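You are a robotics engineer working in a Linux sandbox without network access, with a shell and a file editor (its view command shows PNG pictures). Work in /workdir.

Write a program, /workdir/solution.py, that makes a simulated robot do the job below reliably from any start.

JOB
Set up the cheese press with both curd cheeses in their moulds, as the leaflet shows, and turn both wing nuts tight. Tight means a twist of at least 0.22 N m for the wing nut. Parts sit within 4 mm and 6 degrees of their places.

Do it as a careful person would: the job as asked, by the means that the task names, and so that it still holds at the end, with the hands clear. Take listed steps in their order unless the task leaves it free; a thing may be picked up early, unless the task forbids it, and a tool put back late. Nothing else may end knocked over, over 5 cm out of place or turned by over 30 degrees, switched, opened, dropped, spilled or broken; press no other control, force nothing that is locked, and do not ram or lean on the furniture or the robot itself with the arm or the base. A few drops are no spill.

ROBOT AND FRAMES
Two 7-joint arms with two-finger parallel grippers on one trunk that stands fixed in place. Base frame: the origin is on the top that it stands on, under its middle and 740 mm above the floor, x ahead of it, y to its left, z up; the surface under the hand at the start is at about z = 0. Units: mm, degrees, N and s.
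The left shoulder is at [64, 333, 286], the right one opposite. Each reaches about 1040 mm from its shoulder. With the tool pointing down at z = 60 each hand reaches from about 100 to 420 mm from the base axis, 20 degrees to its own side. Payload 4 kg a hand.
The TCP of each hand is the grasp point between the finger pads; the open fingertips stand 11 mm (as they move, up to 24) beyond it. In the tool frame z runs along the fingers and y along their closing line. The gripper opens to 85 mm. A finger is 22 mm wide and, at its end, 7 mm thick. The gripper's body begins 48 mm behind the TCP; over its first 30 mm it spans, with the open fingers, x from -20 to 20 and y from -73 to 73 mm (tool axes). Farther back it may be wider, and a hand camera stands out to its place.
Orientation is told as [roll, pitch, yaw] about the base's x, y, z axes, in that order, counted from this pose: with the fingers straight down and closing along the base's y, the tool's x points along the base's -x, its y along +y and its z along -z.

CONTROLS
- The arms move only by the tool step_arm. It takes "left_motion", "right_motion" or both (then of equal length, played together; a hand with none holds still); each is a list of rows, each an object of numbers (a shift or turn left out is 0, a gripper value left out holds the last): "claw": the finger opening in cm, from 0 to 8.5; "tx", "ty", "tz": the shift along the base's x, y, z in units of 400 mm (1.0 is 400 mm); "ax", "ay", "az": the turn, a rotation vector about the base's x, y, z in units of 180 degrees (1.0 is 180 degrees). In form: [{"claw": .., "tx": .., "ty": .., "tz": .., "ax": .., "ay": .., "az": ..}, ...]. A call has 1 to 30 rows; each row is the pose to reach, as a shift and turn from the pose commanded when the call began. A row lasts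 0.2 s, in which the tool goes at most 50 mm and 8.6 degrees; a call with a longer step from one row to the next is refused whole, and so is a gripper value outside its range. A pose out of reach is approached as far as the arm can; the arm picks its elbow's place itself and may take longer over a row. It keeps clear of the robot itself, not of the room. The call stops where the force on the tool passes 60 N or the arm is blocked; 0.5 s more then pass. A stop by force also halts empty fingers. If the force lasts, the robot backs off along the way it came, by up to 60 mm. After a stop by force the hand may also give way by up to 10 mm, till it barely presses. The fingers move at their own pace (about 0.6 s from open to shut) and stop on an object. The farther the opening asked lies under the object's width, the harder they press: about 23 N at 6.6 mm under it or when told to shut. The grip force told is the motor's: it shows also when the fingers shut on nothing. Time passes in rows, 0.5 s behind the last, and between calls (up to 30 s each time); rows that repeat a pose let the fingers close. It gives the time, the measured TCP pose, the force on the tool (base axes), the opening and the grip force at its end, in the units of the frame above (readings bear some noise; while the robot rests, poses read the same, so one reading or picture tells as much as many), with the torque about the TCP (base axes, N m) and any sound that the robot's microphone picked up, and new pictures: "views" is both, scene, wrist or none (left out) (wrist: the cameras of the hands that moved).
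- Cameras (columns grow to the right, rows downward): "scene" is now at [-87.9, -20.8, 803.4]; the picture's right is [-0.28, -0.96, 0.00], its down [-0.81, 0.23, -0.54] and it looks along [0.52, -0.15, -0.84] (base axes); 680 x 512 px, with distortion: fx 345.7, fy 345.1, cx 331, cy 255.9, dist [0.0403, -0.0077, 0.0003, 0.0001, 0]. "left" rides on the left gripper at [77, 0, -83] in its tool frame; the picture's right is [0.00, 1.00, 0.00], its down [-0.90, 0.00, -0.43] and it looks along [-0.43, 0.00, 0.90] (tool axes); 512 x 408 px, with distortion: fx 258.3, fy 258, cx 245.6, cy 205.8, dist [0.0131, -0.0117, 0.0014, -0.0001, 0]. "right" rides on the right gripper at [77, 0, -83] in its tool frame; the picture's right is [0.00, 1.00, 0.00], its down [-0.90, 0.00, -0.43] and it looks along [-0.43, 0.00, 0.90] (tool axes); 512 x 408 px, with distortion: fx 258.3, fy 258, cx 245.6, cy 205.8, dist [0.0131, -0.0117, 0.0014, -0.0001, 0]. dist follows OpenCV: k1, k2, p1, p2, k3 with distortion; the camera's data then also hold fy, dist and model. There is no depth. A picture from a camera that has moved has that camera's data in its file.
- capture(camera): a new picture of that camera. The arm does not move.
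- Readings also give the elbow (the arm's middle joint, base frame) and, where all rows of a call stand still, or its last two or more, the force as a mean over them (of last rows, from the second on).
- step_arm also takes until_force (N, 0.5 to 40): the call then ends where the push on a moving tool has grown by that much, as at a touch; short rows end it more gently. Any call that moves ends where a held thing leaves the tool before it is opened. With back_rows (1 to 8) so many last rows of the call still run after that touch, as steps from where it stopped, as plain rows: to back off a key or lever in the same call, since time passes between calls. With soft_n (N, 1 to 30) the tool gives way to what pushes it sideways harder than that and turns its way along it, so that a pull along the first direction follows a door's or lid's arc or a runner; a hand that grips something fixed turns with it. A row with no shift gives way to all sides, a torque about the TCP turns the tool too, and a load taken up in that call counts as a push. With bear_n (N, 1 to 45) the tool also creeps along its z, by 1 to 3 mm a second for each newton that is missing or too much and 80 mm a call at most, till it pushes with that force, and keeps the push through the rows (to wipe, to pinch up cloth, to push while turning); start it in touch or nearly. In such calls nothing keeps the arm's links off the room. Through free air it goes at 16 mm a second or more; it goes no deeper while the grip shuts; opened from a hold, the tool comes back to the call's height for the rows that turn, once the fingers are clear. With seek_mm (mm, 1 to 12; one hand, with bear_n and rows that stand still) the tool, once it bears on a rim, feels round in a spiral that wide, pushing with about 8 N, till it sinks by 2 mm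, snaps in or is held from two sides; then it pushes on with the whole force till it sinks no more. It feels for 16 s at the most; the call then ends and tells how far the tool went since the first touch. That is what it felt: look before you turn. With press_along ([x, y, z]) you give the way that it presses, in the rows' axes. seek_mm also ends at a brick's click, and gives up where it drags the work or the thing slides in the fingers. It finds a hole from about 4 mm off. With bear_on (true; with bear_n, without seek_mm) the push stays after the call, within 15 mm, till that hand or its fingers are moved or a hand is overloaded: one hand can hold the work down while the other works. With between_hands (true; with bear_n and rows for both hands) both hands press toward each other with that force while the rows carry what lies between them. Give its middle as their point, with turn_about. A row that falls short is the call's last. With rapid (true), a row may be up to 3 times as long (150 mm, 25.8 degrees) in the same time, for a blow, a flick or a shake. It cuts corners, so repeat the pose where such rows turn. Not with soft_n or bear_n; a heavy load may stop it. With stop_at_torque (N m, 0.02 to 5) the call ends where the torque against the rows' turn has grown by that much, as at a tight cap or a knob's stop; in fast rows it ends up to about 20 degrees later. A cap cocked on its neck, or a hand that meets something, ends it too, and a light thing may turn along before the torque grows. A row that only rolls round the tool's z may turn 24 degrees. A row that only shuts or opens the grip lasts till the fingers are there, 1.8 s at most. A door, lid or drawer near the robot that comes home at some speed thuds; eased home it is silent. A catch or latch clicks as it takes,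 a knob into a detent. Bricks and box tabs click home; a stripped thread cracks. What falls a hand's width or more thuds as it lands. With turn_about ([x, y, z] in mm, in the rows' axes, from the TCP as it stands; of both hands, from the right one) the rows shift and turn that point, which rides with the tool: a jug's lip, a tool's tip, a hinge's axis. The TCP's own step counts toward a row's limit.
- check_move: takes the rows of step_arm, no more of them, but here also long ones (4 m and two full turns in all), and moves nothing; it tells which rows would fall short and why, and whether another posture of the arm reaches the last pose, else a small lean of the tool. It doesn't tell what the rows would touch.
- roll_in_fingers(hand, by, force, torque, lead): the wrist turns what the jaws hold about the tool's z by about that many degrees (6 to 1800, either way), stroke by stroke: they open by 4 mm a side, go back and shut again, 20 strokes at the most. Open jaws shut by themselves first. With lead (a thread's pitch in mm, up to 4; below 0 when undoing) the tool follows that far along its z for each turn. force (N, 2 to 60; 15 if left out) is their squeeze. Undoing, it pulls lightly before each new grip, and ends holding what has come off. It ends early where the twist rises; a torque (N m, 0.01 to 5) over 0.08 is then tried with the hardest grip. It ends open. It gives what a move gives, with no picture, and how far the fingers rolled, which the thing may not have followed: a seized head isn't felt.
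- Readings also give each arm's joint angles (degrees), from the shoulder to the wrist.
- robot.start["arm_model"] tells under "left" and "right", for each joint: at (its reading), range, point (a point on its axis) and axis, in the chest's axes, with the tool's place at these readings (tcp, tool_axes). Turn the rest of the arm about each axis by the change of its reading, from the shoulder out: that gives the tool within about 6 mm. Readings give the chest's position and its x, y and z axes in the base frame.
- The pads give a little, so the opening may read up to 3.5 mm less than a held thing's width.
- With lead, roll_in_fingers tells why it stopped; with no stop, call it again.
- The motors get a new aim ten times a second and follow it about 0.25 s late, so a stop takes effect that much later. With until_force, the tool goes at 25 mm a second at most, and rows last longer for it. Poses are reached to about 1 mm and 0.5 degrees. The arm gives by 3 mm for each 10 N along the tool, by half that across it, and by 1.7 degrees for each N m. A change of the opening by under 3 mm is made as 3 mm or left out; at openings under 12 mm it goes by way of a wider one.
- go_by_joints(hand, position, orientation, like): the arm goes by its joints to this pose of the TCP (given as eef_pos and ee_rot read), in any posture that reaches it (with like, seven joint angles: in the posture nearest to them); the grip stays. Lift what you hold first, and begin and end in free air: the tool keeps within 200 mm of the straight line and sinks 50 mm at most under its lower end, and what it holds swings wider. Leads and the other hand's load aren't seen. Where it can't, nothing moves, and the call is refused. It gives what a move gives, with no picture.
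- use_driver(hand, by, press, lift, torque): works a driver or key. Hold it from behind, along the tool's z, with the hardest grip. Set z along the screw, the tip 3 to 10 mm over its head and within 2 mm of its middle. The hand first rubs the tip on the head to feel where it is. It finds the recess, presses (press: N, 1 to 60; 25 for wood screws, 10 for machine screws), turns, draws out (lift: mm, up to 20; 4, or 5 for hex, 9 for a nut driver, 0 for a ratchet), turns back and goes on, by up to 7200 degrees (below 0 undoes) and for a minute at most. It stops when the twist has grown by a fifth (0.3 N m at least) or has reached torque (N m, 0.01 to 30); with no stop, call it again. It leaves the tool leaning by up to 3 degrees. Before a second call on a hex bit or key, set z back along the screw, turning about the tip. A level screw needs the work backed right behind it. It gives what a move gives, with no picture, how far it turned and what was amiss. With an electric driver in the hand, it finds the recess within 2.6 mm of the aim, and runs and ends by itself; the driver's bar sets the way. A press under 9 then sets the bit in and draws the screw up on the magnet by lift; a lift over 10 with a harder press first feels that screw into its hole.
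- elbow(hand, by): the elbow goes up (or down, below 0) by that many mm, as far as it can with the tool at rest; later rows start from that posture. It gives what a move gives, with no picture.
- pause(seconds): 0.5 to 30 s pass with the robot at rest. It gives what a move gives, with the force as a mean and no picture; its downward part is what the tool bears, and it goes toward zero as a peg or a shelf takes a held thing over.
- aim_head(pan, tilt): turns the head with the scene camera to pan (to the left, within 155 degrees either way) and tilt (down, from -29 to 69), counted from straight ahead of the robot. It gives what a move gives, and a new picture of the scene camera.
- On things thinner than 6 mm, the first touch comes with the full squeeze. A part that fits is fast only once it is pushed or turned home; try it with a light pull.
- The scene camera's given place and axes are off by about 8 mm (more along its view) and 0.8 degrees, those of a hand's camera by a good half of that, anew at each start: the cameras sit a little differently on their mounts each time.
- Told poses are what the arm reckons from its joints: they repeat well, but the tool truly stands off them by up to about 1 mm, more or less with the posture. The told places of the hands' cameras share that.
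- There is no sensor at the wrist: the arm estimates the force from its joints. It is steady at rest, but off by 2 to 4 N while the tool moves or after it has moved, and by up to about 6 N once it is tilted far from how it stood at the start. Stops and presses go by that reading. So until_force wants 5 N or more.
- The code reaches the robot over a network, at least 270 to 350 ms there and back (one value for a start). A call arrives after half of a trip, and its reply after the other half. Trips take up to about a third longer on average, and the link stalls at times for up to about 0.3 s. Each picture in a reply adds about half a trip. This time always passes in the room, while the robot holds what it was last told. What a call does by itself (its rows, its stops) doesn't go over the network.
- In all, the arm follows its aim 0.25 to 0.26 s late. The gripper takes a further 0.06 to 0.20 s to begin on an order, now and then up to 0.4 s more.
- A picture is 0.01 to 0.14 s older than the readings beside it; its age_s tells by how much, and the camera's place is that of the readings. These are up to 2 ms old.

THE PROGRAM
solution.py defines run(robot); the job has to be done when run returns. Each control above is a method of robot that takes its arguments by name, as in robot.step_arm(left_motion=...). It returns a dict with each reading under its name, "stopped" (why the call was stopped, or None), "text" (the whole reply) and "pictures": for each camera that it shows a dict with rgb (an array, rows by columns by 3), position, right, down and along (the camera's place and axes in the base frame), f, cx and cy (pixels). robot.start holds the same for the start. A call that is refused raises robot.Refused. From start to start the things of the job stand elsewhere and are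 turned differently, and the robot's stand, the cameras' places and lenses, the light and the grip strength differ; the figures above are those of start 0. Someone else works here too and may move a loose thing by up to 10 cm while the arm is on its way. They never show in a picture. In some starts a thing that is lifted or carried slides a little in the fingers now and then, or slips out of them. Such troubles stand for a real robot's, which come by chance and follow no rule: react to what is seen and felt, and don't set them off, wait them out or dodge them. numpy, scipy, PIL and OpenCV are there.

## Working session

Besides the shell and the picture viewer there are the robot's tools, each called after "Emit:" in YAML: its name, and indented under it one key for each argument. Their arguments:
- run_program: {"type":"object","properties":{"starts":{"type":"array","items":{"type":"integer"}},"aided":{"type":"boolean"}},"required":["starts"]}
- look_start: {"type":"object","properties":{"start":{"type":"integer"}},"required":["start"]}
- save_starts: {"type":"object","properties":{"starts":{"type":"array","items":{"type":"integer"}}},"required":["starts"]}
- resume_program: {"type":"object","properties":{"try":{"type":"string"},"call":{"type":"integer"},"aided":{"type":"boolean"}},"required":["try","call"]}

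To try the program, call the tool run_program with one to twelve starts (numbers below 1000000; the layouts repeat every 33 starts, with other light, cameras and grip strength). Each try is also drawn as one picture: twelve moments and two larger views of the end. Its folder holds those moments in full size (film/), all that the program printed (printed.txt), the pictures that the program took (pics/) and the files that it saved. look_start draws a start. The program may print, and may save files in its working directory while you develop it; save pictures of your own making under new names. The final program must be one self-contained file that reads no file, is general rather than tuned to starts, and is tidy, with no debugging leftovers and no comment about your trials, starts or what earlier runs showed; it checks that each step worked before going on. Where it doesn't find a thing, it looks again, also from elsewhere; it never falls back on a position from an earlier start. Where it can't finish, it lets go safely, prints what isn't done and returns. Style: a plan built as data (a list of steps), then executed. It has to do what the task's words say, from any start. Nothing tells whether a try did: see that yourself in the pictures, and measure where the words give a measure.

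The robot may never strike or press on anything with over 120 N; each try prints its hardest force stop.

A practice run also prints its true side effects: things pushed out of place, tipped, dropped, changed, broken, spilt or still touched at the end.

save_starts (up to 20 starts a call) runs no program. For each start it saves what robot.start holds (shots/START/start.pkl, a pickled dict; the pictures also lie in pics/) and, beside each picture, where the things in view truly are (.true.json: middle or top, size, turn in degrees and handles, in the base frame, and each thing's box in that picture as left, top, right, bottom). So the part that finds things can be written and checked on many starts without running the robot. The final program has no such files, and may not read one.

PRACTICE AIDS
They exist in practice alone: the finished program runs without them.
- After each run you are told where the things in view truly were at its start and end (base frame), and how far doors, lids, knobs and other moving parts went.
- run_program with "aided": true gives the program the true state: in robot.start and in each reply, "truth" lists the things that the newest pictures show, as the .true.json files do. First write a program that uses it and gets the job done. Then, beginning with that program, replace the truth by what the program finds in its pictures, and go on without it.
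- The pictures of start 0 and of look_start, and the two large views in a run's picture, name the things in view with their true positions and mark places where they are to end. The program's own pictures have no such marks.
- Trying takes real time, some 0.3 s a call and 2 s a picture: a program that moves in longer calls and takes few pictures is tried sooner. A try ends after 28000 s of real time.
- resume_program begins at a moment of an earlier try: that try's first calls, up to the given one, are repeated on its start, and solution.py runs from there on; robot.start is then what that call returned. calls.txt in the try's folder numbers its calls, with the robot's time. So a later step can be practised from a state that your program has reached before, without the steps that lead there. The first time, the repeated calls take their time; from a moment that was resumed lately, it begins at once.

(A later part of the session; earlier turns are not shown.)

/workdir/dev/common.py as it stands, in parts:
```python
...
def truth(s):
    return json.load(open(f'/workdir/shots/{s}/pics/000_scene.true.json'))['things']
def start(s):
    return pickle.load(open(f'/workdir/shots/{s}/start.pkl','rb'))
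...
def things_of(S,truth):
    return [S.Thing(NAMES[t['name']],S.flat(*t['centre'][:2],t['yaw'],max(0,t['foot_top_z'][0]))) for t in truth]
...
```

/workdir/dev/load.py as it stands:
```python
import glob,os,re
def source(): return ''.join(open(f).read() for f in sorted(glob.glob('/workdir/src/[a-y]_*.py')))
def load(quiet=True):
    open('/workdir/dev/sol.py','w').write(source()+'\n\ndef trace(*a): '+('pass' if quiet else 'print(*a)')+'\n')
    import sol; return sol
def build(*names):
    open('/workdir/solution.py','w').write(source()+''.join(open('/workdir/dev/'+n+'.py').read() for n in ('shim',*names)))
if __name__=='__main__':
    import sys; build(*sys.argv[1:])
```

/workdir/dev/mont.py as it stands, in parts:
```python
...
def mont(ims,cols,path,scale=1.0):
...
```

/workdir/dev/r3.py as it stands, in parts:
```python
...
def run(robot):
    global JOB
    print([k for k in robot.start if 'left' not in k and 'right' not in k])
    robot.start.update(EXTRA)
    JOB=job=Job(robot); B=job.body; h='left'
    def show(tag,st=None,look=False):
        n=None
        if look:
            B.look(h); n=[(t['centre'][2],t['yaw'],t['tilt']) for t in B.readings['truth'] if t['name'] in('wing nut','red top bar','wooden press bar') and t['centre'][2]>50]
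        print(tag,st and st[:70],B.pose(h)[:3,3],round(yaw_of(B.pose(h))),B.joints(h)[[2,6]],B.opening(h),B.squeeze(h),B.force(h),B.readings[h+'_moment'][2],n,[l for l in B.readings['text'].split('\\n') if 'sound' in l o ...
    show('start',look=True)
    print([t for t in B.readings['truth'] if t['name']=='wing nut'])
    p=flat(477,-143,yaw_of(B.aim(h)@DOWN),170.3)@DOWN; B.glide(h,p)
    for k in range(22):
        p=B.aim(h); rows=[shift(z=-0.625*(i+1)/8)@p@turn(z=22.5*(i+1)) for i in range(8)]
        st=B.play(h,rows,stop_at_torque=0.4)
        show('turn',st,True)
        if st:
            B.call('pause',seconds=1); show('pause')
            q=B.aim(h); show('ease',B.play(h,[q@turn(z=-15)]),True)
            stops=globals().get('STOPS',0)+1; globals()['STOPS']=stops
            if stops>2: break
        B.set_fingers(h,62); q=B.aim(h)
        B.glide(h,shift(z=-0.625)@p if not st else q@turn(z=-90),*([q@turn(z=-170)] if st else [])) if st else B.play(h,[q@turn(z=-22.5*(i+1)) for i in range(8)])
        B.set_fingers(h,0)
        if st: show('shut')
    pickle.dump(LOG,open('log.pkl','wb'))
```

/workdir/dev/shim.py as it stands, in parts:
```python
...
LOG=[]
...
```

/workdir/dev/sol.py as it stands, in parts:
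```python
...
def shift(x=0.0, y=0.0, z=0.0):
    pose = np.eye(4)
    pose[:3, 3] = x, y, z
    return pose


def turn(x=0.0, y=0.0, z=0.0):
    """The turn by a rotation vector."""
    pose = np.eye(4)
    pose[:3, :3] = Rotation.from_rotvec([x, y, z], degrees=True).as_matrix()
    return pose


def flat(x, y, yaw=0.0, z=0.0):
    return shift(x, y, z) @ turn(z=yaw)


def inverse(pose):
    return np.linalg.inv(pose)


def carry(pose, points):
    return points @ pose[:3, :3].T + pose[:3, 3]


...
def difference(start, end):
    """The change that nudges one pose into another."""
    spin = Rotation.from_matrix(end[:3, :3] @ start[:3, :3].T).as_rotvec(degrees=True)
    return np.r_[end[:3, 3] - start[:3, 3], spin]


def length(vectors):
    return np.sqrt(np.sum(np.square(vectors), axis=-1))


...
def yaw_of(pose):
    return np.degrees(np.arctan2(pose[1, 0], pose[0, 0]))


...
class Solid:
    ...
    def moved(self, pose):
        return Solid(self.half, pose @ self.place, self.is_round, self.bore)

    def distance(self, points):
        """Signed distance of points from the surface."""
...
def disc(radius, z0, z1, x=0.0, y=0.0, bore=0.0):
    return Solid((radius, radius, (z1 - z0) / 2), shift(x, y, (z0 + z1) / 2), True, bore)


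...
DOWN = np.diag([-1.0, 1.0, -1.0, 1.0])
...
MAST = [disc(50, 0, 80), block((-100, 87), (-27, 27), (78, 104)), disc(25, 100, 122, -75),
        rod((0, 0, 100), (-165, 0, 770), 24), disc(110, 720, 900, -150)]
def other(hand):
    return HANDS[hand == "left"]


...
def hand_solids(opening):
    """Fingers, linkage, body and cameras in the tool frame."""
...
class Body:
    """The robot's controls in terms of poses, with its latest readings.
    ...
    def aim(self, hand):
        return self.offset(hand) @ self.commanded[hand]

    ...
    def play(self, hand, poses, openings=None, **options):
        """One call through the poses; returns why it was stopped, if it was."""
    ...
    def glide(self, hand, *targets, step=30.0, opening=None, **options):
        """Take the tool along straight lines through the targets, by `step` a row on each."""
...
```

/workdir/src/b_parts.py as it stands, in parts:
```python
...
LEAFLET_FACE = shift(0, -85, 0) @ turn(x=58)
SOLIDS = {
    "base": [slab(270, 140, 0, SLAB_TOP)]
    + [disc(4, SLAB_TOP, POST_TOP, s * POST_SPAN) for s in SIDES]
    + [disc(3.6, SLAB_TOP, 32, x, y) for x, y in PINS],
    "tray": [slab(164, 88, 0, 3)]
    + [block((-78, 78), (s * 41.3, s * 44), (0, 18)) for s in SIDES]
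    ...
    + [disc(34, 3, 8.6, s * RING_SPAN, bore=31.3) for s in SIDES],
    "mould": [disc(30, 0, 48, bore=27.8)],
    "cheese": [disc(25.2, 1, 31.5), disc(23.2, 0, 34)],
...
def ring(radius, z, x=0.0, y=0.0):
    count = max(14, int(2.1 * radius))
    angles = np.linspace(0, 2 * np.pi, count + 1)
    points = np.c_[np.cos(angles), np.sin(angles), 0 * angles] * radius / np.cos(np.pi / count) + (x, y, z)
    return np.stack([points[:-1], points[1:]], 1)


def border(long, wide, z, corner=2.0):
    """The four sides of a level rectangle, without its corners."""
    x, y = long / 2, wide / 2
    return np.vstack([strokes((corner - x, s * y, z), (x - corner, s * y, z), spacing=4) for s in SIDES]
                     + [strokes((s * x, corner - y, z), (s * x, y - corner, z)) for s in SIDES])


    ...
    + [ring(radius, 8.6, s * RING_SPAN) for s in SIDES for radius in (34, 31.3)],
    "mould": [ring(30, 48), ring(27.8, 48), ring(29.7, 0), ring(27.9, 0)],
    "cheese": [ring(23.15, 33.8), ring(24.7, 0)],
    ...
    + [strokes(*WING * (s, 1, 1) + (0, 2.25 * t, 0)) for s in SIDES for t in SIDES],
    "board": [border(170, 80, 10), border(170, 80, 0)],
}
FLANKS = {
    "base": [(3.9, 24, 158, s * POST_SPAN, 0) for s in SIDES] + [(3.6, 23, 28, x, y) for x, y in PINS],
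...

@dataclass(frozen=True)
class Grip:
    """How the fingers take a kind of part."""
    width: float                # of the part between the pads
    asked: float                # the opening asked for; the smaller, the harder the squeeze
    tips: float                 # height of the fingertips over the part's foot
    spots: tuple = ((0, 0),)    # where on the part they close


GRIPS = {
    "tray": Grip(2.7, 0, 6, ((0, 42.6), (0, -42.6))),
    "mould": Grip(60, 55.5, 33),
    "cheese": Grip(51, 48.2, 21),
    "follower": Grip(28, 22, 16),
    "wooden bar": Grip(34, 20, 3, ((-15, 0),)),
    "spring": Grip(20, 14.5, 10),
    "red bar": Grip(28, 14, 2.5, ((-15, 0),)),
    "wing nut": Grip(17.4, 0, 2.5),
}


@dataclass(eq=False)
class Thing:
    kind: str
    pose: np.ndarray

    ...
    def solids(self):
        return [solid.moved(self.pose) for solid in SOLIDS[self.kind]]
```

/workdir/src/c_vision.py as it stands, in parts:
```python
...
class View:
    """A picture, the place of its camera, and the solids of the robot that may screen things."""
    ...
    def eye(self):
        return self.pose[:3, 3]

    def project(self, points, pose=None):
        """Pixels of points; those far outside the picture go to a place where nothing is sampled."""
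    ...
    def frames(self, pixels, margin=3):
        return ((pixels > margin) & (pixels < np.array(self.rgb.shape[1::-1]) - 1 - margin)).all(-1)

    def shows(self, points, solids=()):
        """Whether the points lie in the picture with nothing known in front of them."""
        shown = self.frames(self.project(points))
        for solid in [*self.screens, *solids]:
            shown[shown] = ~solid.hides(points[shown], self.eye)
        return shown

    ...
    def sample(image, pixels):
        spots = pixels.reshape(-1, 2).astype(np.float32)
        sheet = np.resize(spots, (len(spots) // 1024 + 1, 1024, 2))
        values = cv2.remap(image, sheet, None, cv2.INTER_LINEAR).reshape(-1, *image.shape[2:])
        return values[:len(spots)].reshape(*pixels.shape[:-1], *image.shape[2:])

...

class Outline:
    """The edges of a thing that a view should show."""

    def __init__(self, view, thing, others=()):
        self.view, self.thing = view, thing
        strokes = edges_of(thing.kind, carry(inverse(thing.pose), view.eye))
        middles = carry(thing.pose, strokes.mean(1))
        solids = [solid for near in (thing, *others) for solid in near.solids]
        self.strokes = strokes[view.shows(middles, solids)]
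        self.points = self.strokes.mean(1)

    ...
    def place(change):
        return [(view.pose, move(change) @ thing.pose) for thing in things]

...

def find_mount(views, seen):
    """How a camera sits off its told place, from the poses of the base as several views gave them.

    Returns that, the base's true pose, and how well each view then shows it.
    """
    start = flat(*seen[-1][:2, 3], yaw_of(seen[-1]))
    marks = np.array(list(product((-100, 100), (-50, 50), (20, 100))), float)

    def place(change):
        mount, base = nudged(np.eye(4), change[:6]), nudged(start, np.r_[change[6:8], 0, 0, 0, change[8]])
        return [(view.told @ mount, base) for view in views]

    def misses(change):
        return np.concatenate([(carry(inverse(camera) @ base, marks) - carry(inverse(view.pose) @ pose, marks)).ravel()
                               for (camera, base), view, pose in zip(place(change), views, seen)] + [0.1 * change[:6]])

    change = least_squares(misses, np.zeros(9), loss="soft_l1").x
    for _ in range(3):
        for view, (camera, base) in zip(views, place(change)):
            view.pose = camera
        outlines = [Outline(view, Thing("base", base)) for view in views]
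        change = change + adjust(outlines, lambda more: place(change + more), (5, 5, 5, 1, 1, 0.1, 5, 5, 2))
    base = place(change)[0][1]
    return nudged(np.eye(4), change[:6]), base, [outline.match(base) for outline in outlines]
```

```bash
cd /workdir/dev; sed -n '316,322p' ../runs/011_start21/calls.txt; python3 - <<'E'
s=open('r3.py').read()
i=s.index("    show('start',look=True)")
s=s[:i].replace("if t['name'] in('wing nut','red top bar','wooden press bar')","if t['name']=='wing nut'").replace("[l for l in B.readings['text'].split('\\\\n') if 'sound' in l or 'hear' in l]","SND")
s=s.replace("        n=None\n","        n=None; SND=[l for l in B.readings['text'].splitlines() if 'sound' in l or 'hear' in l or 'crack' in l]\n")
s+='''    show('start',look=True)
    p=flat(477.3,-143,yaw_of(B.aim(h)@DOWN),168)@DOWN; B.glide(h,p)
    a=0
    for d in [20,40,40,30,10,10,5,5,3,3,3,3,3,3,3,3,3,3,3,4,4,4,4,5,5,5,5,5,5]:
        n=int(np.ceil(d/10)); rows=[p@turn(z=a+d*(i+1)/n) for i in range(n)]; a+=d
        st=B.play(h,rows+rows[-1:]*2)
        show(a,st,True)
    pickle.dump(LOG,open('log.pkl','wb'))
'''
open('r4.py','w').write(s)
E
python3 load.py r4; grep -n SND r4.py
```

```text
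316 667.4 s step_arm
317 670.7 s step_arm
318 672.7 s step_arm
319 676.0 s step_arm
320 676.4 s capture
321 678.5 s pause
322 679.5 s step_arm
9:        n=None; SND=[l for l in B.readings['text'].splitlines() if 'sound' in l or 'hear' in l or 'crack' in l]
12:        print(tag,st and st[:70],B.pose(h)[:3,3],round(yaw_of(B.pose(h))),B.joints(h)[[2,6]],B.opening(h),B.squeeze(h),B.force(h),B.readings[h+'_moment'][2],n,SND)
```

Emit:
resume_program:
  try: "011_start21"
  call: 318
  aided: true

```text
start 21: the program ran to its end; ended at 734 s after 60 calls; force stops 0; side effects: gal nut1 is still touched; picture: runs/012_start21/film.png
truly, at the start (base frame, mm): cheese press base middle [375.0, -136.0, 80.0], turned 175.0 degrees; whey tray middle [298.0, 205.0, 9.0], turned 0.0 degrees; wooden press bar middle [295.0, -366.0, 8.0], turned -106.0 degrees; red top bar middle [545.0, -393.0, 6.0], turned -101.0 degrees; cheese mould middle [469.0, 156.0, 24.0], turned -78.0 degrees; curd cheese middle [415.0, -432.0, 27.0], turned -49.0 degrees; wooden follower middle [560.0, 297.0, 14.0], turned 137.0 degrees; press spring middle [445.0, -497.0, 12.0], turned 135.0 degrees; cheese mould middle [558.0, 20.0, 24.0], turned 152.0 degrees; curd cheese middle [649.0, -434.0, 17.0], turned -167.0 degrees; wooden follower middle [405.0, 19.0, 14.0], turned 147.0 degrees; press spring middle [401.0, -526.0, 12.0], turned 73.0 degrees; wing nut middle [468.0, 264.0, 9.0], turned -84.0 degrees; wing nut middle [543.0, 181.0, 9.0], turned 139.0 degrees; curd board middle [400.0, -365.0, 5.0], turned -90.0 degrees; cheese press leaflet middle [749.0, -74.0, 133.0], turned -90.0 degrees
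truly, at the end (base frame, mm): cheese press base middle [371.0, -127.0, 80.0], turned 174.0 degrees; whey tray middle [371.0, -126.0, 33.0], turned -6.0 degrees; wooden press bar middle [371.0, -127.0, 99.0], turned -6.0 degrees; red top bar middle [371.0, -126.0, 137.0], turned -6.0 degrees; cheese mould middle [332.0, -122.0, 52.0], turned -126.0 degrees; wooden follower middle [331.0, -123.0, 80.0], turned 54.0 degrees; cheese mould middle [413.0, -131.0, 52.0], turned 144.0 degrees; curd cheese middle [649.0, -434.0, 17.0], turned -167.0 degrees; wooden follower middle [413.0, -130.0, 46.0], turned 154.0 degrees; wing nut middle [468.0, 264.0, 9.0], turned -84.0 degrees; wing nut middle [472.0, -138.0, 155.0], turned 58.0 degrees; cheese press leaflet middle [749.0, -74.0, 133.0], turned -90.0 degrees; curd board middle [400.0, -365.0, 5.0], turned -90.0 degrees
  0.2] 0.09 [(155.0, 71.0, 0)] []
155 None [ 477.27 -142.75  167.76] -138 [ 36. 105.] 16.8 21.9 [0.3 1.5 0.6] 0.17 [(155.0, 68.0, 0)] []
160 None [ 477.29 -142.75  167.73] -143 [ 34.8 109.3] 16.8 21.6 [-0.3  1.   1.3] 0.16 [(155.0, 63.0, 0)] []
163 None [ 477.29 -142.87  167.71] -146 [ 35.5 112.5] 17.2 21.9 [-0.9  1.4 -0.2] 0.13 [(155.0, 60.0, 0)] []
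166 None [ 477.23 -142.89  167.7 ] -149 [ 34.8 115.2] 17.2 21.4 [-0.3  1.   0.1] 0.19 [(155.0, 59.0, 0)] []
169 None [ 477.43 -142.79  167.4 ] -151 [ 34.1 117.2] 18.0 21.9 [-0.3  0.7  0. ] 0.52 [(155.0, 59.0, 0)] []
172 None [ 477.61 -142.52  167.34] -154 [ 33.4 119.8] 19.6 22.2 [-0.6  0.2  1.2] 0.68 [(155.0, 59.0, 0)] []
175 None [ 477.29 -142.91  167.28] -157 [ 32.6 122.3] 21.2 21.8 [ 0.  -0.3  1.1] 0.78 [(155.0, 59.0, 0)] []
178 None [ 477.69 -142.41  167.32] -160 [ 31.9 124.8] 22.8 22.1 [0.5 0.6 1. ] 0.88 [(155.0, 59.0, 0)] []
181 None [ 477.29 -143.04  167.2 ] -163 [ 31.2 127.1] 24.8 21.6 [-0.8  1.6  0.4] 1.0 [(155.0, 59.0, 0)] []
184 None [ 477.31 -143.01  167.16] -165 [ 30.6 129.3] 26.4 22.2 [-1.   0.3  1. ] 1.23 [(155.0, 59.0, 0)] []
187 None [ 477.63 -142.61  167.34] -168 [ 29.9 132. ] 29.2 21.2 [ 0.6 -0.3  1.3] 1.5 [(155.0, 59.0, 0)] []
190 None [ 477.51 -142.82  167.19] -170 [ 30.3 134.4] 30.8 21.4 [-0.6  2.   2.7] 1.74 [(155.0, 59.0, 0)] []
193 None [ 477.33 -143.14  167.14] -173 [ 29.5 136.7] 33.6 22.0 [ 0.5 -0.8  0. ] 2.11 [(155.0, 59.0, 0)] []
197 None [ 476.19 -143.92  166.62] -178 [ 28.4 140.7] 36.0 21.9 [-2.1 -1.7 -2.1] 1.58 [(155.0, 56.0, 0)] []
201 None [ 484.27 -139.43  170.68] 176 [ 27.  147.2] 29.6 21.8 [ 7.4  3.9 -5. ] 0.23 [(155.0, 56.0, 0)] []
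205 None [ 485.05 -139.75  170.55] 172 [ 26.2 150.5] 30.0 22.2 [ 8.9  1.9 -4.4] 0.28 [(155.0, 56.0, 0)] []
209 None [ 485.93 -140.42  170.94] 168 [ 25.2 154.1] 30.4 22.0 [10.3  3.  -4.7] 0.22 [(155.0, 56.0, 0)] []
214 None [ 487.18 -141.11  170.99] 163 [ 25.9 159.6] 30.8 21.5 [13.7 -0.5 -5.9] 0.3 [(155.0, 56.0, 0)] []
219 None [ 487.94 -142.23  171.05] 158 [ 24.6 164.2] 31.2 21.5 [14.  -2.9 -6.6] 0.29 [(155.0, 56.0, 0)] []
224 None [ 487.12 -142.31  170.99] 153 [ 23.2 168.7] 31.2 21.4 [13.3 -3.4 -6.1] 0.17 [(155.0, 56.0, 0)] []
229 None [ 486.6  -142.65  171.22] 148 [ 21.9 173.2] 30.8 21.6 [13.1 -3.  -4.5] 0.19 [(155.0, 57.0, 0)] []
234 None [ 482.74 -148.25  172.96] 142 [ 14.6 175.4] 14.8 21.5 [10.8 -7.3 -3.8] -0.06 [(155.0, 57.0, 0)] []
239 None [ 483.09 -147.93  173.15] 137 [  2.8 175.5] 14.4 22.1 [10.2 -8.5 -4.2] -0.03 [(155.0, 58.0, 0)] []
```

```bash
cd /workdir; cat runs/012_start21/printed.txt | cut -c1-200 | head -16
```

```text
['stopped', 'text', 'time', 'chest position', 'chest axes', 'head pan, tilt', 'truth', 'pictures', 'arm_model']
start None [ 476.79 -143.    168.25] 16 [ 63.9 -39.6] 16.8 21.7 [0.3 1.5 0.6] -0.1 [(155.0, -140.0, 0)] []
20 None [ 476.9  -142.84  168.3 ] -4 [ 59.8 -21.1] 16.8 21.9 [-2.5  2.3  0.9] -0.07 [(155.0, -160.0, 0)] []
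60 None [ 476.97 -142.72  168.11] -44 [54.5 17.1] 16.8 21.5 [-2.1  2.   2.6] -0.03 [(155.0, 160.0, 0)] []
100 None [ 477.15 -142.6   168.03] -84 [47.6 54.7] 16.8 21.9 [-1.8  2.5  1.4] -0.08 [(155.0, 120.0, 0)] []
130 None [ 477.21 -142.61  167.88] -114 [40.5 81.9] 16.8 21.7 [1.  1.4 1.7] -0.23 [(155.0, 90.0, 0)] []
140 None [ 477.26 -142.74  167.76] -124 [39.7 91.5] 16.8 22.0 [-0.1  1.5  1.2] -0.12 [(155.0, 80.0, 0)] []
150 None [ 477.37 -142.66  167.74] -133 [ 37.3 100.3] 16.8 22.2 [-0.1  1.6  0.2] 0.09 [(155.0, 71.0, 0)] []
155 None [ 477.27 -142.75  167.76] -138 [ 36. 105.] 16.8 21.9 [0.3 1.5 0.6] 0.17 [(155.0, 68.0, 0)] []
160 None [ 477.29 -142.75  167.73] -143 [ 34.8 109.3] 16.8 21.6 [-0.3  1.   1.3] 0.16 [(155.0, 63.0, 0)] []
163 None [ 477.29 -142.87  167.71] -146 [ 35.5 112.5] 17.2 21.9 [-0.9  1.4 -0.2] 0.13 [(155.0, 60.0, 0)] []
166 None [ 477.23 -142.89  167.7 ] -149 [ 34.8 115.2] 17.2 21.4 [-0.3  1.   0.1] 0.19 [(155.0, 59.0, 0)] []
169 None [ 477.43 -142.79  167.4 ] -151 [ 34.1 117.2] 18.0 21.9 [-0.3  0.7  0. ] 0.52 [(155.0, 59.0, 0)] []
172 None [ 477.61 -142.52  167.34] -154 [ 33.4 119.8] 19.6 22.2 [-0.6  0.2  1.2] 0.68 [(155.0, 59.0, 0)] []
175 None [ 477.29 -142.91  167.28] -157 [ 32.6 122.3] 21.2 21.8 [ 0.  -0.3  1.1] 0.78 [(155.0, 59.0, 0)] []
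178 None [ 477.69 -142.41  167.32] -160 [ 31.9 124.8] 22.8 22.1 [0.5 0.6 1. ] 0.88 [(155.0, 59.0, 0)] []
```

```bash
cd /workdir
cat dev/common.py dev/mont.py; python3 - <<'E'
import sys; sys.path.insert(0,'/workdir/dev')
from common import *
import numpy as np
for s in range(33):
    S=start(s); T=truth(s)
    T=T if isinstance(T,list) else list(T.values())
    l=[t for t in T if 'leaflet' in t['name']]; b=[t for t in T if 'base' in t['name']]
    print(s,S['head pan, tilt'],l and (l[0]['centre'][:2],l[0]['yaw']),b and (b[0]['centre'][:2],b[0]['yaw']),S['left_eef_pos'],S['right_eef_pos'],len(T))
E
```

```text
import json,pickle,numpy as np,cv2
def truth(s):
    return json.load(open(f'/workdir/shots/{s}/pics/000_scene.true.json'))['things']
def start(s):
    return pickle.load(open(f'/workdir/shots/{s}/start.pkl','rb'))
def readlog(run):
    L=pickle.load(open(f'/workdir/runs/{run}/log.pkl','rb'))
    for l in L:
        if 'pic' in l and l['pic']['rgb'].ndim<3: l['pic']['rgb']=cv2.imdecode(l['pic']['rgb'],1)
    return L
NAMES={'cheese press base':'base','whey tray':'tray','wooden press bar':'wooden bar','red top bar':'red bar','cheese mould':'mould','curd cheese':'cheese','wooden follower':'follower','press spring':'spring','wing nut':'wing nut','curd board':'board','cheese press leaflet':'leaflet'}
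def things_of(S,truth):
    return [S.Thing(NAMES[t['name']],S.flat(*t['centre'][:2],t['yaw'],max(0,t['foot_top_z'][0]))) for t in truth]
def overlay(view,outs,zoom=4,pad=12,poses=None,box=None):
    tr=[o.trace(o.thing.pose if poses is None else p)[0] for o,p in zip(outs,poses or outs)]
    al=np.vstack(tr)
    if box is None:
        lo=np.maximum(al.min(0)-pad,0).astype(int); hi=np.minimum(al.max(0)+pad,view.rgb.shape[1::-1]).astype(int)
    else: lo,hi=np.array(box[:2]),np.array(box[2:])
    if zoom>20: zoom=zoom/max(hi-lo)
    im=view.rgb[lo[1]:hi[1],lo[0]:hi[0]]; im=(255*(im/np.percentile(im,99.7)).clip(0,1)**0.8).astype(np.uint8)
    im=cv2.resize(im,None,fx=zoom,fy=zoom,interpolation=cv2.INTER_CUBIC)
    for p in (al-lo+.5)*zoom-.5: cv2.circle(im,(int(p[0]*16),int(p[1]*16)),16,(0,255,0),-1,cv2.LINE_AA,4)
    return im
import cv2,numpy as np
def mont(ims,cols,path,scale=1.0):
    ims=[cv2.resize(i,None,fx=scale,fy=scale,interpolation=cv2.INTER_CUBIC if scale>=1 else cv2.INTER_AREA) if scale!=1 else i for i in ims]
    h=max(i.shape[0] for i in ims); w=max(i.shape[1] for i in ims)
    rows=(len(ims)+cols-1)//cols
    out=np.zeros((rows*h,cols*w,3),np.uint8)
    for k,i in enumerate(ims):
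        out[k//cols*h:k//cols*h+i.shape[0],k%cols*w:k%cols*w+i.shape[1]]=i
    cv2.imwrite(path,out[:,:,::-1])
0 [-16.0, 57.5] ([746.0, -255.0], -89.0) ([284.0, -242.0], -159.0) [453.0, -78.9, 354.3] [426.4, -460.2, 308.8] 16
1 [-2.0, 58.3] ([737.0, -14.0], -91.0) ([497.0, 1.0], 95.0) [441.6, 127.7, 274.8] [473.3, -268.5, 298.6] 16
2 [-3.7, 62.9] ([632.0, -142.0], -133.0) ([313.0, 163.0], 172.0) [479.8, 419.2, 277.4] [451.5, -86.9, 303.7] 16
3 [-4.2, 60.5] ([586.0, -161.0], -135.0) ([336.0, 140.0], 139.0) [539.0, 395.0, 285.9] [455.3, -63.9, 248.0] 16
4 [-9.3, 54.6] ([632.0, -83.0], -94.0) ([354.0, -74.0], 173.0) [450.6, 92.5, 282.1] [459.7, -290.5, 251.3] 15
5 [4.7, 61.5] ([614.0, -148.0], -135.0) ([333.0, 143.0], -143.0) [462.8, 359.1, 251.2] [536.2, -88.8, 256.0] 16
6 [-5.9, 61.8] ([688.0, 0.0], -87.0) ([255.0, -47.0], 138.0) [539.7, 65.9, 299.1] [455.6, -296.5, 276.1] 16
7 [0.3, 61.0] ([584.0, -177.0], -134.0) ([442.0, 77.0], -47.0) [531.6, 271.8, 257.7] [428.7, -166.2, 283.4] 16
8 [-13.4, 49.1] ([740.0, -201.0], -89.0) ([365.0, -139.0], -125.0) [542.8, -17.0, 295.3] [468.3, -556.7, 266.6] 16
9 [-5.1, 62.8] ([638.0, -69.0], -91.0) ([234.0, -110.0], -42.0) [433.7, 152.3, 336.3] [459.7, -290.1, 309.8] 15
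10 [-11.9, 63.6] ([595.0, -125.0], -89.0) ([293.0, -167.0], -86.0) [376.2, 7.9, 255.1] [497.2, -437.1, 296.0] 15
11 [1.2, 66.8] ([579.0, -34.0], -135.0) ([293.0, 99.0], -133.0) [533.9, 325.1, 276.1] [443.5, -120.9, 295.4] 16
12 [-10.7, 50.2] ([750.0, -87.0], -92.0) ([342.0, -89.0], -172.0) [450.8, 92.1, 250.5] [421.2, -344.4, 327.4] 16
13 [-6.8, 61.6] ([565.0, 105.0], -42.0) ([369.0, -129.0], -44.0) [540.6, 56.3, 345.9] [438.9, -452.0, 272.4] 16
14 [-3.8, 65.0] ([577.0, 191.0], -47.0) ([336.0, -103.0], 42.0) [368.6, 74.2, 335.1] [520.0, -422.8, 323.4] 16
15 [1.6, 66.5] ([746.0, -59.0], -89.0) ([360.0, -79.0], -170.0) [445.2, 114.2, 269.1] [419.5, -344.7, 302.7] 16
16 [10.5, 59.1] ([601.0, 332.0], -2.0) ([498.0, -111.0], 150.0) [490.3, 235.3, 250.4] [436.4, -145.1, 346.6] 16
17 [-12.9, 56.7] ([664.0, -95.0], -92.0) ([399.0, -144.0], -90.0) [537.8, 78.8, 325.5] [416.4, -350.0, 290.2] 16
18 [5.5, 50.3] ([708.0, -35.0], -97.0) ([462.0, -14.0], 82.0) [474.2, 265.2, 300.3] [433.6, -152.7, 295.9] 16
19 [1.0, 63.4] ([648.0, -96.0], -91.0) ([240.0, -70.0], 180.0) [376.1, 9.7, 261.0] [443.8, -314.5, 290.4] 16
20 [-8.7, 59.1] ([736.0, -96.0], -88.0) ([369.0, -110.0], 50.0) [448.9, 99.9, 283.2] [463.4, -284.5, 297.0] 16
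21 [-7.9, 57.5] ([749.0, -74.0], -90.0) ([375.0, -136.0], 175.0) [438.9, 136.7, 324.7] [466.9, -278.9, 352.8] 16
22 [-18.0, 56.9] ([690.0, -95.0], -94.0) ([384.0, -167.0], -90.0) [542.7, 22.6, 326.2] [483.9, -341.5, 243.5] 14
23 [-8.3, 61.6] ([573.0, -177.0], -133.0) ([404.0, 49.0], -135.0) [415.5, 196.9, 349.0] [438.2, -138.4, 332.5] 16
24 [-0.7, 65.7] ([624.0, -144.0], -133.0) ([279.0, 119.0], 147.0) [478.4, 258.2, 265.4] [432.2, -157.7, 315.2] 16
25 [-15.8, 63.4] ([638.0, -214.0], -97.0) ([385.0, -150.0], -90.0) [543.9, -7.0, 334.8] [422.6, -443.6, 299.9] 16
26 [8.1, 63.3] ([592.0, -101.0], -134.0) ([378.0, 117.0], -135.0) [414.0, 352.0, 305.9] [457.1, -48.1, 264.1] 16
27 [-7.0, 68.8] ([686.0, -82.0], -93.0) ([271.0, -63.0], -11.0) [451.8, 85.4, 287.8] [447.8, -308.2, 270.7] 16
28 [-9.2, 54.9] ([740.0, -8.0], -92.0) ([493.0, -5.0], 73.0) [445.4, 113.8, 284.5] [463.1, -284.8, 257.4] 16
29 [-8.0, 65.0] ([570.0, -181.0], -142.0) ([338.0, 149.0], -51.0) [487.1, 240.9, 250.5] [421.5, -183.3, 311.9] 16
30 [4.3, 62.3] ([679.0, -29.0], -92.0) ([247.0, -72.0], -18.0) [430.6, 159.2, 284.6] [482.7, -249.7, 279.8] 16
31 [3.8, 61.7] ([572.0, -130.0], -138.0) ([378.0, 117.0], -135.0) [468.3, 276.6, 324.0] [451.3, -87.3, 295.4] 16
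32 [-11.3, 68.5] ([679.0, -150.0], -90.0) ([377.0, -166.0], -95.0) [448.7, 100.1, 277.7] [536.0, -389.3, 254.0] 16
```

```bash
cd /workdir/dev; python3 - <<'E'
from common import *
from mont import mont
ims=[start(s)['pictures']['scene']['rgb'][60:400,90:590] for s in (0,3,4,10,13,16,22,29,32)]
mont(ims,3,'../v/sc.png')
print({k:(v if k!='rgb' else v.shape) for k,v in start(0)['pictures']['scene'].items()})
E
```

```text
{'position': array([-87.9, -20.8, 803.4]), 'right': array([-0.2758, -0.9612,  0.    ]), 'down': array([-0.811 ,  0.2327, -0.5368]), 'along': array([ 0.516 , -0.1481, -0.8437]), 'f': 345.7, 'cx': 331.0, 'cy': 255.9, 'fy': 345.1, 'dist': array([ 0.0403, -0.0077,  0.0003,  0.0001,  0.    ]), 'model': 'radial', 'age_s': 0.026, 'rgb': (512, 680, 3)}
```

View /workdir/v/sc.png

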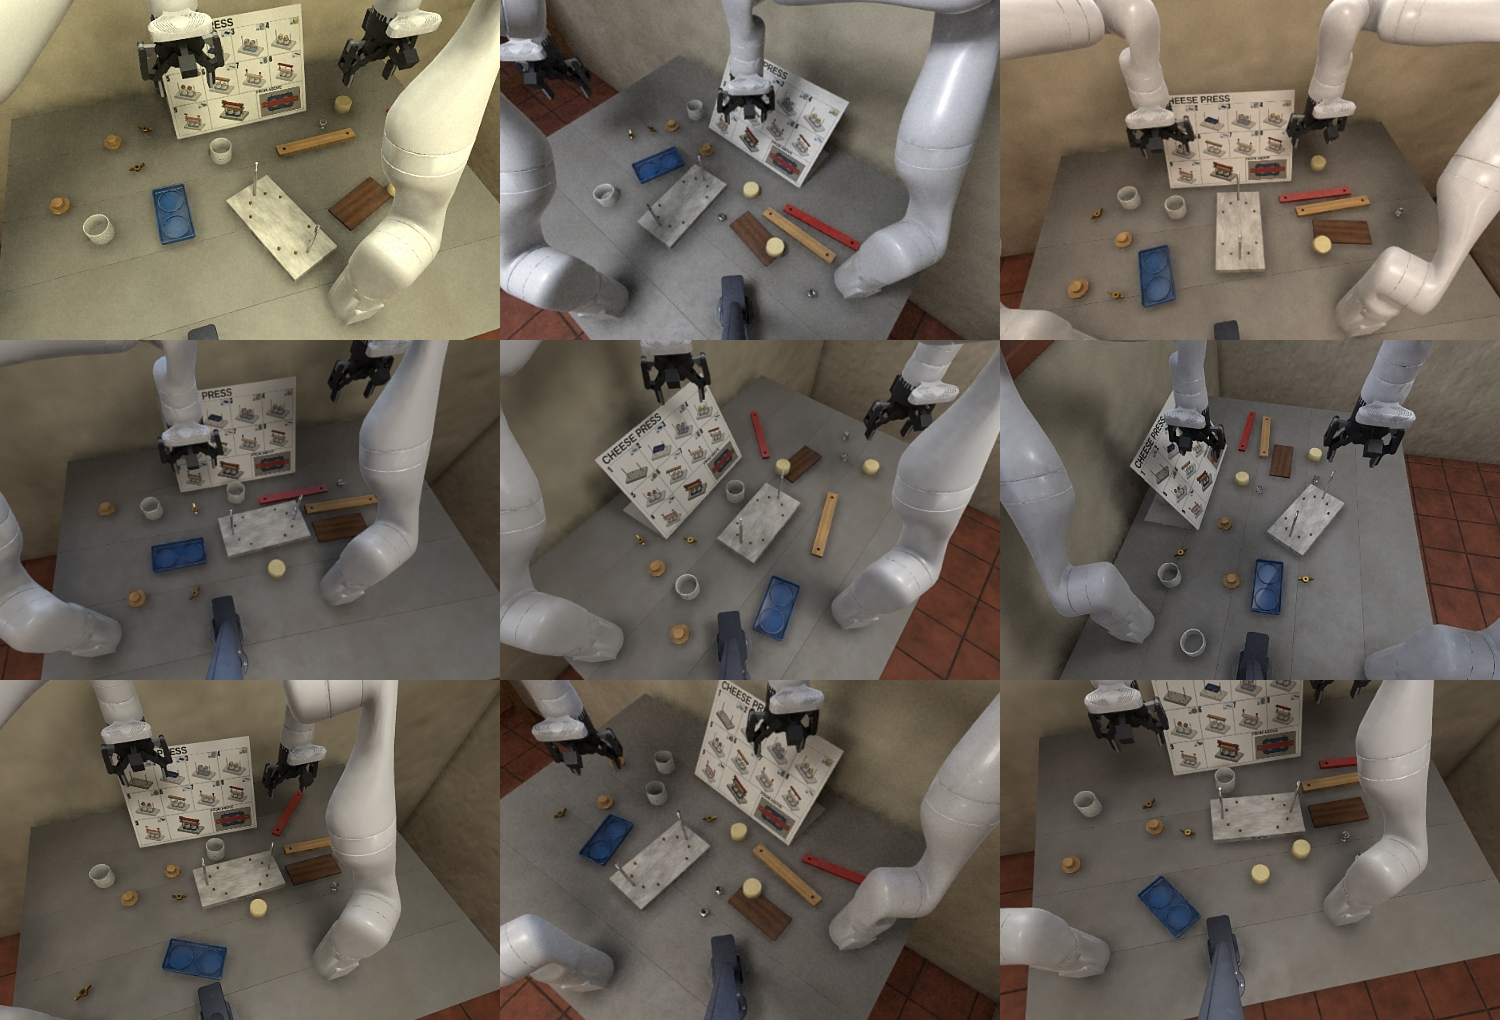

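```bash
cd /workdir; python3 - <<'E'
import re
s=open('src/b_parts.py').read()
s=s.replace('"mould": [disc(30, 0, 48, bore=27.8)],','"mould": [disc(30, 0, 48, bore=27.8), disc(29, 0, 4)],')
s=s.replace('ring(29.7, 0), ring(27.9, 0)]','ring(29.7, 0), ring(27.8, 4)]')
s=s.replace('''    "board": [border(170, 80, 10), border(170, 80, 0)],
''','''    "board": [border(170, 80, 10), border(170, 80, 0)],
    "leaflet": [carry(LEAFLET_FACE @ shift(y=156), border(420, 312, 0))[::2]],
''')
s=s.replace('''@dataclass(frozen=True)
class Grip:''','''@dataclass(frozen=True)
class Looks:
    """How a kind of thing is picked out in a picture."""
    count: int
    colour: tuple       # brightness, redness and yellowness against the table; None: grey and rich in edges
    face: tuple         # length, width and height of the face that shows it; no length: a disc


LOOKS = {
    "leaflet": Looks(1, (1.7, 0.02, 0.03), (420, 312, 0)),
    "base": Looks(1, (1.55, 0.0, 0.0), (270, 140, 22)),
    "board": Looks(1, (0.56, 0.33, 0.2), (170, 80, 10)),
    "tray": Looks(1, (0.72, -0.35, -0.56), (164, 88, 10)),
    "wooden bar": Looks(1, (1.15, 0.24, 0.3), (244, 34, 14)),
    "red bar": Looks(1, (0.8, 1.1, 0.02), (244, 28, 10)),
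    "cheese": Looks(2, (1.7, 0.04, 0.24), (0, 50, 34)),
    "follower": Looks(2, (1.1, 0.24, 0.3), (0, 52, 14)),
    "mould": Looks(2, None, (0, 66, 40)),
    "wing nut": Looks(2, (0.67, 0.22, 0.46), (0, 20, 9)),
    "spring": Looks(2, None, (0, 22, 15)),
}


@dataclass(frozen=True)
class Grip:''')
open('src/b_parts.py','w').write(s)
s=open('src/c_vision.py').read()
s=s.replace('''

class Outline:''','''
    def balance(self, ground):
        """Take colours against that of the table, which most of the given points show."""
        shown = ground[self.shows(ground)]
        table = np.median(self.sample(self.rgb, self.project(shown)) if len(shown) > 20 else self.rgb.reshape(-1, 3), 0)
        red, green, blue = np.moveaxis((self.rgb + 2) / (table + 2), -1, 0)
        mean = (red + green + blue) / 3
        self.hues = np.dstack([np.log(mean), (red - green) / mean, (green - blue) / mean])

    def likeness(self, kind):
        """For each pixel, from 0 to 1, how much it looks like that kind of thing."""
        colour = LOOKS[kind].colour
        if colour is None:
            grey = length(cv2.GaussianBlur(self.hues[..., 1:], (0, 0), 2)) < 0.15
            return cv2.GaussianBlur(length(self.ridges) ** 2 * grey, (0, 0), 1.5)
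        leeway = 0.055 + 0.22 * length(np.array(colour[1:]))
        spread = np.array([0.4 if leeway > 0.08 else 0.25, leeway, leeway])
        return np.exp(-0.5 * length((self.hues - (np.log(colour[0]), *colour[1:])) / spread) ** 2).astype(np.float32)


class Outline:''')
s=s.replace('''def find_mount(''','''def probes(kind):
    """Points that lie on the face of a thing, and points that lie round it."""
    long, wide, height = LOOKS[kind].face
    margin = 5 + wide / 20
    if not long:
        return [ring(radius, height)[:, 0][::max(1, int(radius / 9))] for radius in (0.33 * wide, 0.5 * wide + 12)]
    frame = LEAFLET_FACE @ shift(y=wide / 2) if kind == "leaflet" else shift(z=height)
    rims = [border(long + grow, wide + grow, 0)[:, 0] for grow in (-2 * margin, 2 * margin)]
    return [carry(frame, rim[::len(rim) // 24]) for rim in rims]


def spot(view, kind, area, least=0.15):
    """The poses within an area (frame, x range, y range) at which a picture suggests such a thing, best first."""
    long, wide, height = LOOKS[kind].face
    step, (frame, xs, ys) = 2.5 + np.sqrt(max(long, wide) * wide) / 18, area
    places = carry(frame, np.array(list(product(np.arange(*xs, step), np.arange(*ys, step), [0.0]))))
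    places = places[view.frames(view.project(places + (0, 0, height)))]
    if not len(places):
        return []
    likeness, turns = view.likeness(kind), np.arange(0, 360 if kind == "leaflet" else 180, 6) if long else [0]
    inside, outside = probes(kind)
    scores = np.array([[view.sample(likeness, view.project(places[:, None] + carry(turn(z=yaw), points))).mean(1)
                        for points in (inside, outside)] for yaw in turns])
    scores = scores[:, 0] - scores[:, 1]
    best, poses = scores.max(0), []
    while best.max() > least and len(poses) < LOOKS[kind].count + 4:
        index = best.argmax()
        poses.append(flat(*places[index, :2], turns[scores[:, index].argmax()])); SC.append(best[index])
        best[SOLIDS[kind][0].moved(poses[-1]).distance(places) < 15 + wide / 4] = 0
        best[length(places - places[index]) < wide / 2] = 0
    return poses
SC=[]

def find_mount(''')
open('src/c_vision.py','w').write(s)
E
cat > dev/det.py <<'E'
import sys,time; from common import *; import load; S=load.load()
np.set_printoptions(precision=2,suppress=True,linewidth=200)
class R: pass
def views(s):
    st=start(s); r=R(); r.start=st; B=S.Body(r); out={}
    for c,p in st['pictures'].items():
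        v=S.View(p)
        if c=='scene': v.screens=B.solids('left')+B.solids('right')+S.MAST[:3]
        else:
            v.tool=v.told@S.inverse(S.CAMERA); v.screens=[x.moved(v.tool) for x in S.hand_solids(85) if x.place[0,3]<30]+B.solids(S.other(c))+S.MAST
        out[c]=v
    return out
def ground(area,step=40):
    f,xs,ys=area; return S.carry(f,np.array(list(S.product(np.arange(*xs,step),np.arange(*ys,step),[0.]))))
if __name__=='__main__':
  for s in range(33):
    T=things_of(S,truth(s)); v=views(s)['scene']; v.balance(ground((np.eye(4),(50,600),(-350,350))))
    row=[s]
    for kind,area in (('leaflet',(np.eye(4),(200,1000),(-700,700))),('base',(np.eye(4),(100,800),(-500,500)))):
        t0=time.time(); S.SC.clear(); P=S.spot(v,kind,area); t=[t for t in T if t.kind==kind][0]
        row+=[kind,np.array(S.SC[:3]),P and S.difference(t.pose,P[0])[[0,1,5]].round(),round(time.time()-t0,1)]
    print(*row)
E
cd dev; python3 det.py
```

```text
0 leaflet [0.38 0.28 0.23] [19.  7. -1.] 0.3 base [0.73 0.52 0.33] [  2.   8. 177.] 0.3
1 leaflet [0.38 0.27 0.27] [ 28.  -8. 151.] 0.3 base [0.65 0.45 0.42] [15. 18.  1.] 0.3
2 leaflet [0.27 0.24 0.21] [-2.  7.  7.] 0.3 base [0.66 0.3  0.26] [13.  2.  2.] 0.3
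3 leaflet [0.33 0.19 0.18] [-2. 26.  9.] 0.3 base [0.49 0.43 0.41] [ 3. 12. -1.] 0.3
4 leaflet [0.39 0.26 0.23] [-2. -7.  4.] 0.3 base [0.77 0.59 0.43] [-1. -0.  1.] 0.3
5 leaflet [0.26 0.23 0.22] [-30.  13.  -3.] 0.3 base [0.49 0.29 0.26] [-20.  -5. 179.] 0.3
6 leaflet [0.47 0.31 0.3 ] [-13.   1.   3.] 0.3 base [0.76 0.51 0.44] [ 5. 13.  0.] 0.3
7 leaflet [0.41 0.24 0.21] [-22.  20.   2.] 0.3 base [0.69 0.53 0.52] [ 17.   8. 179.] 0.3
8 leaflet [0.41 0.28 0.27] [-43.  -2.  -1.] 0.3 base [0.7  0.58 0.36] [-12.  -2. 179.] 0.3
9 leaflet [0.55 0.28 0.27] [-31.   2.  -5.] 0.3 base [0.78 0.44 0.39] [-14.   9. 180.] 0.3
10 leaflet [0.44 0.44 0.3 ] [-11. -10.  -1.] 0.3 base [0.75 0.4  0.35] [   7.   -0. -178.] 0.3
11 leaflet [0.46 0.42 0.26] [ 28. -10.   3.] 0.3 base [0.59 0.39 0.36] [  20.   -0. -179.] 0.3
12 leaflet [0.47 0.34 0.32] [-7. -3.  2.] 0.3 base [0.77 0.35 0.34] [ -3. -12. 178.] 0.3
13 leaflet [0.53 0.32 0.27] [ -3. -14.   0.] 0.3 base [0.8  0.48 0.47] [  10.    1. -178.] 0.3
14 leaflet [0.33 0.24 0.23] [-15.  13.  -1.] 0.3 base [0.66 0.55 0.45] [17. 15.  0.] 0.3
15 leaflet [0.34 0.24 0.21] [-26. -98.  -7.] 0.3 base [0.83 0.49 0.43] [ -7.   5. 176.] 0.3
16 leaflet [0.34 0.3  0.27] [-17. -15.   2.] 0.3 base [0.7  0.42 0.28] [-12.  10.   0.] 0.3
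17 leaflet [0.58 0.32 0.31] [11.  5.  2.] 0.3 base [0.79 0.43 0.35] [  7.   3. 180.] 0.3
18 leaflet [0.36 0.31 0.25] [-11.  -9.  -5.] 0.3 base [0.79 0.57 0.29] [-3. -7.  2.] 0.3
19 leaflet [0.36 0.28 0.23] [-18.   6.  -5.] 0.3 base [0.79 0.38 0.31] [   6.    9. -180.] 0.3
20 leaflet [0.5  0.28 0.26] [ 7.  6. -2.] 0.3 base [0.79 0.5  0.34] [-3.  9. -2.] 0.3
21 leaflet [0.35 0.2  0.2 ] [16.  7. -0.] 0.3 base [0.78 0.55 0.29] [ 4. -5. -1.] 0.3
22 leaflet [0.44 0.34 0.26] [  7. -17.   4.] 0.3 base [0.71 0.51 0.35] [  9.  -0. 180.] 0.3
23 leaflet [0.36 0.31 0.25] [ -56.   42. -167.] 0.3 base [0.7  0.56 0.47] [ -11.   -4. -177.] 0.3
24 leaflet [0.47 0.28 0.25] [6. 9. 1.] 0.3 base [0.66 0.44 0.43] [-6. 19.  3.] 0.3
25 leaflet [0.56 0.36 0.28] [-31. -11.   1.] 0.3 base [0.79 0.56 0.42] [ -6. -17. 180.] 0.3
26 leaflet [0.39 0.21 0.2 ] [15. 11.  2.] 0.3 base [0.48 0.42 0.39] [ 227. -284. -171.] 0.3
27 leaflet [0.51 0.38 0.32] [-11. -30.  -3.] 0.3 base [0.78 0.52 0.39] [  2. -11. 179.] 0.3
28 leaflet [0.21 0.15] [-337. -127. -166.] 0.3 base [0.75 0.28 0.23] [-21. -16.  -1.] 0.3
29 leaflet [0.54 0.31 0.27] [-8. 24. -2.] 0.3 base [0.68 0.44 0.43] [   1.   16. -177.] 0.3
30 leaflet [0.52 0.37 0.29] [ 18. -15.   8.] 0.3 base [0.79 0.48 0.35] [ 26.  -2. 180.] 0.3
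31 leaflet [0.26 0.21 0.18] [12. 18.  6.] 0.3 base [0.69 0.38 0.35] [  15.    8. -177.] 0.3
32 leaflet [0.46 0.32 0.26] [-27.  15.  -0.] 0.3 base [0.73 0.56 0.33] [  2.  12. 179.] 0.3
```

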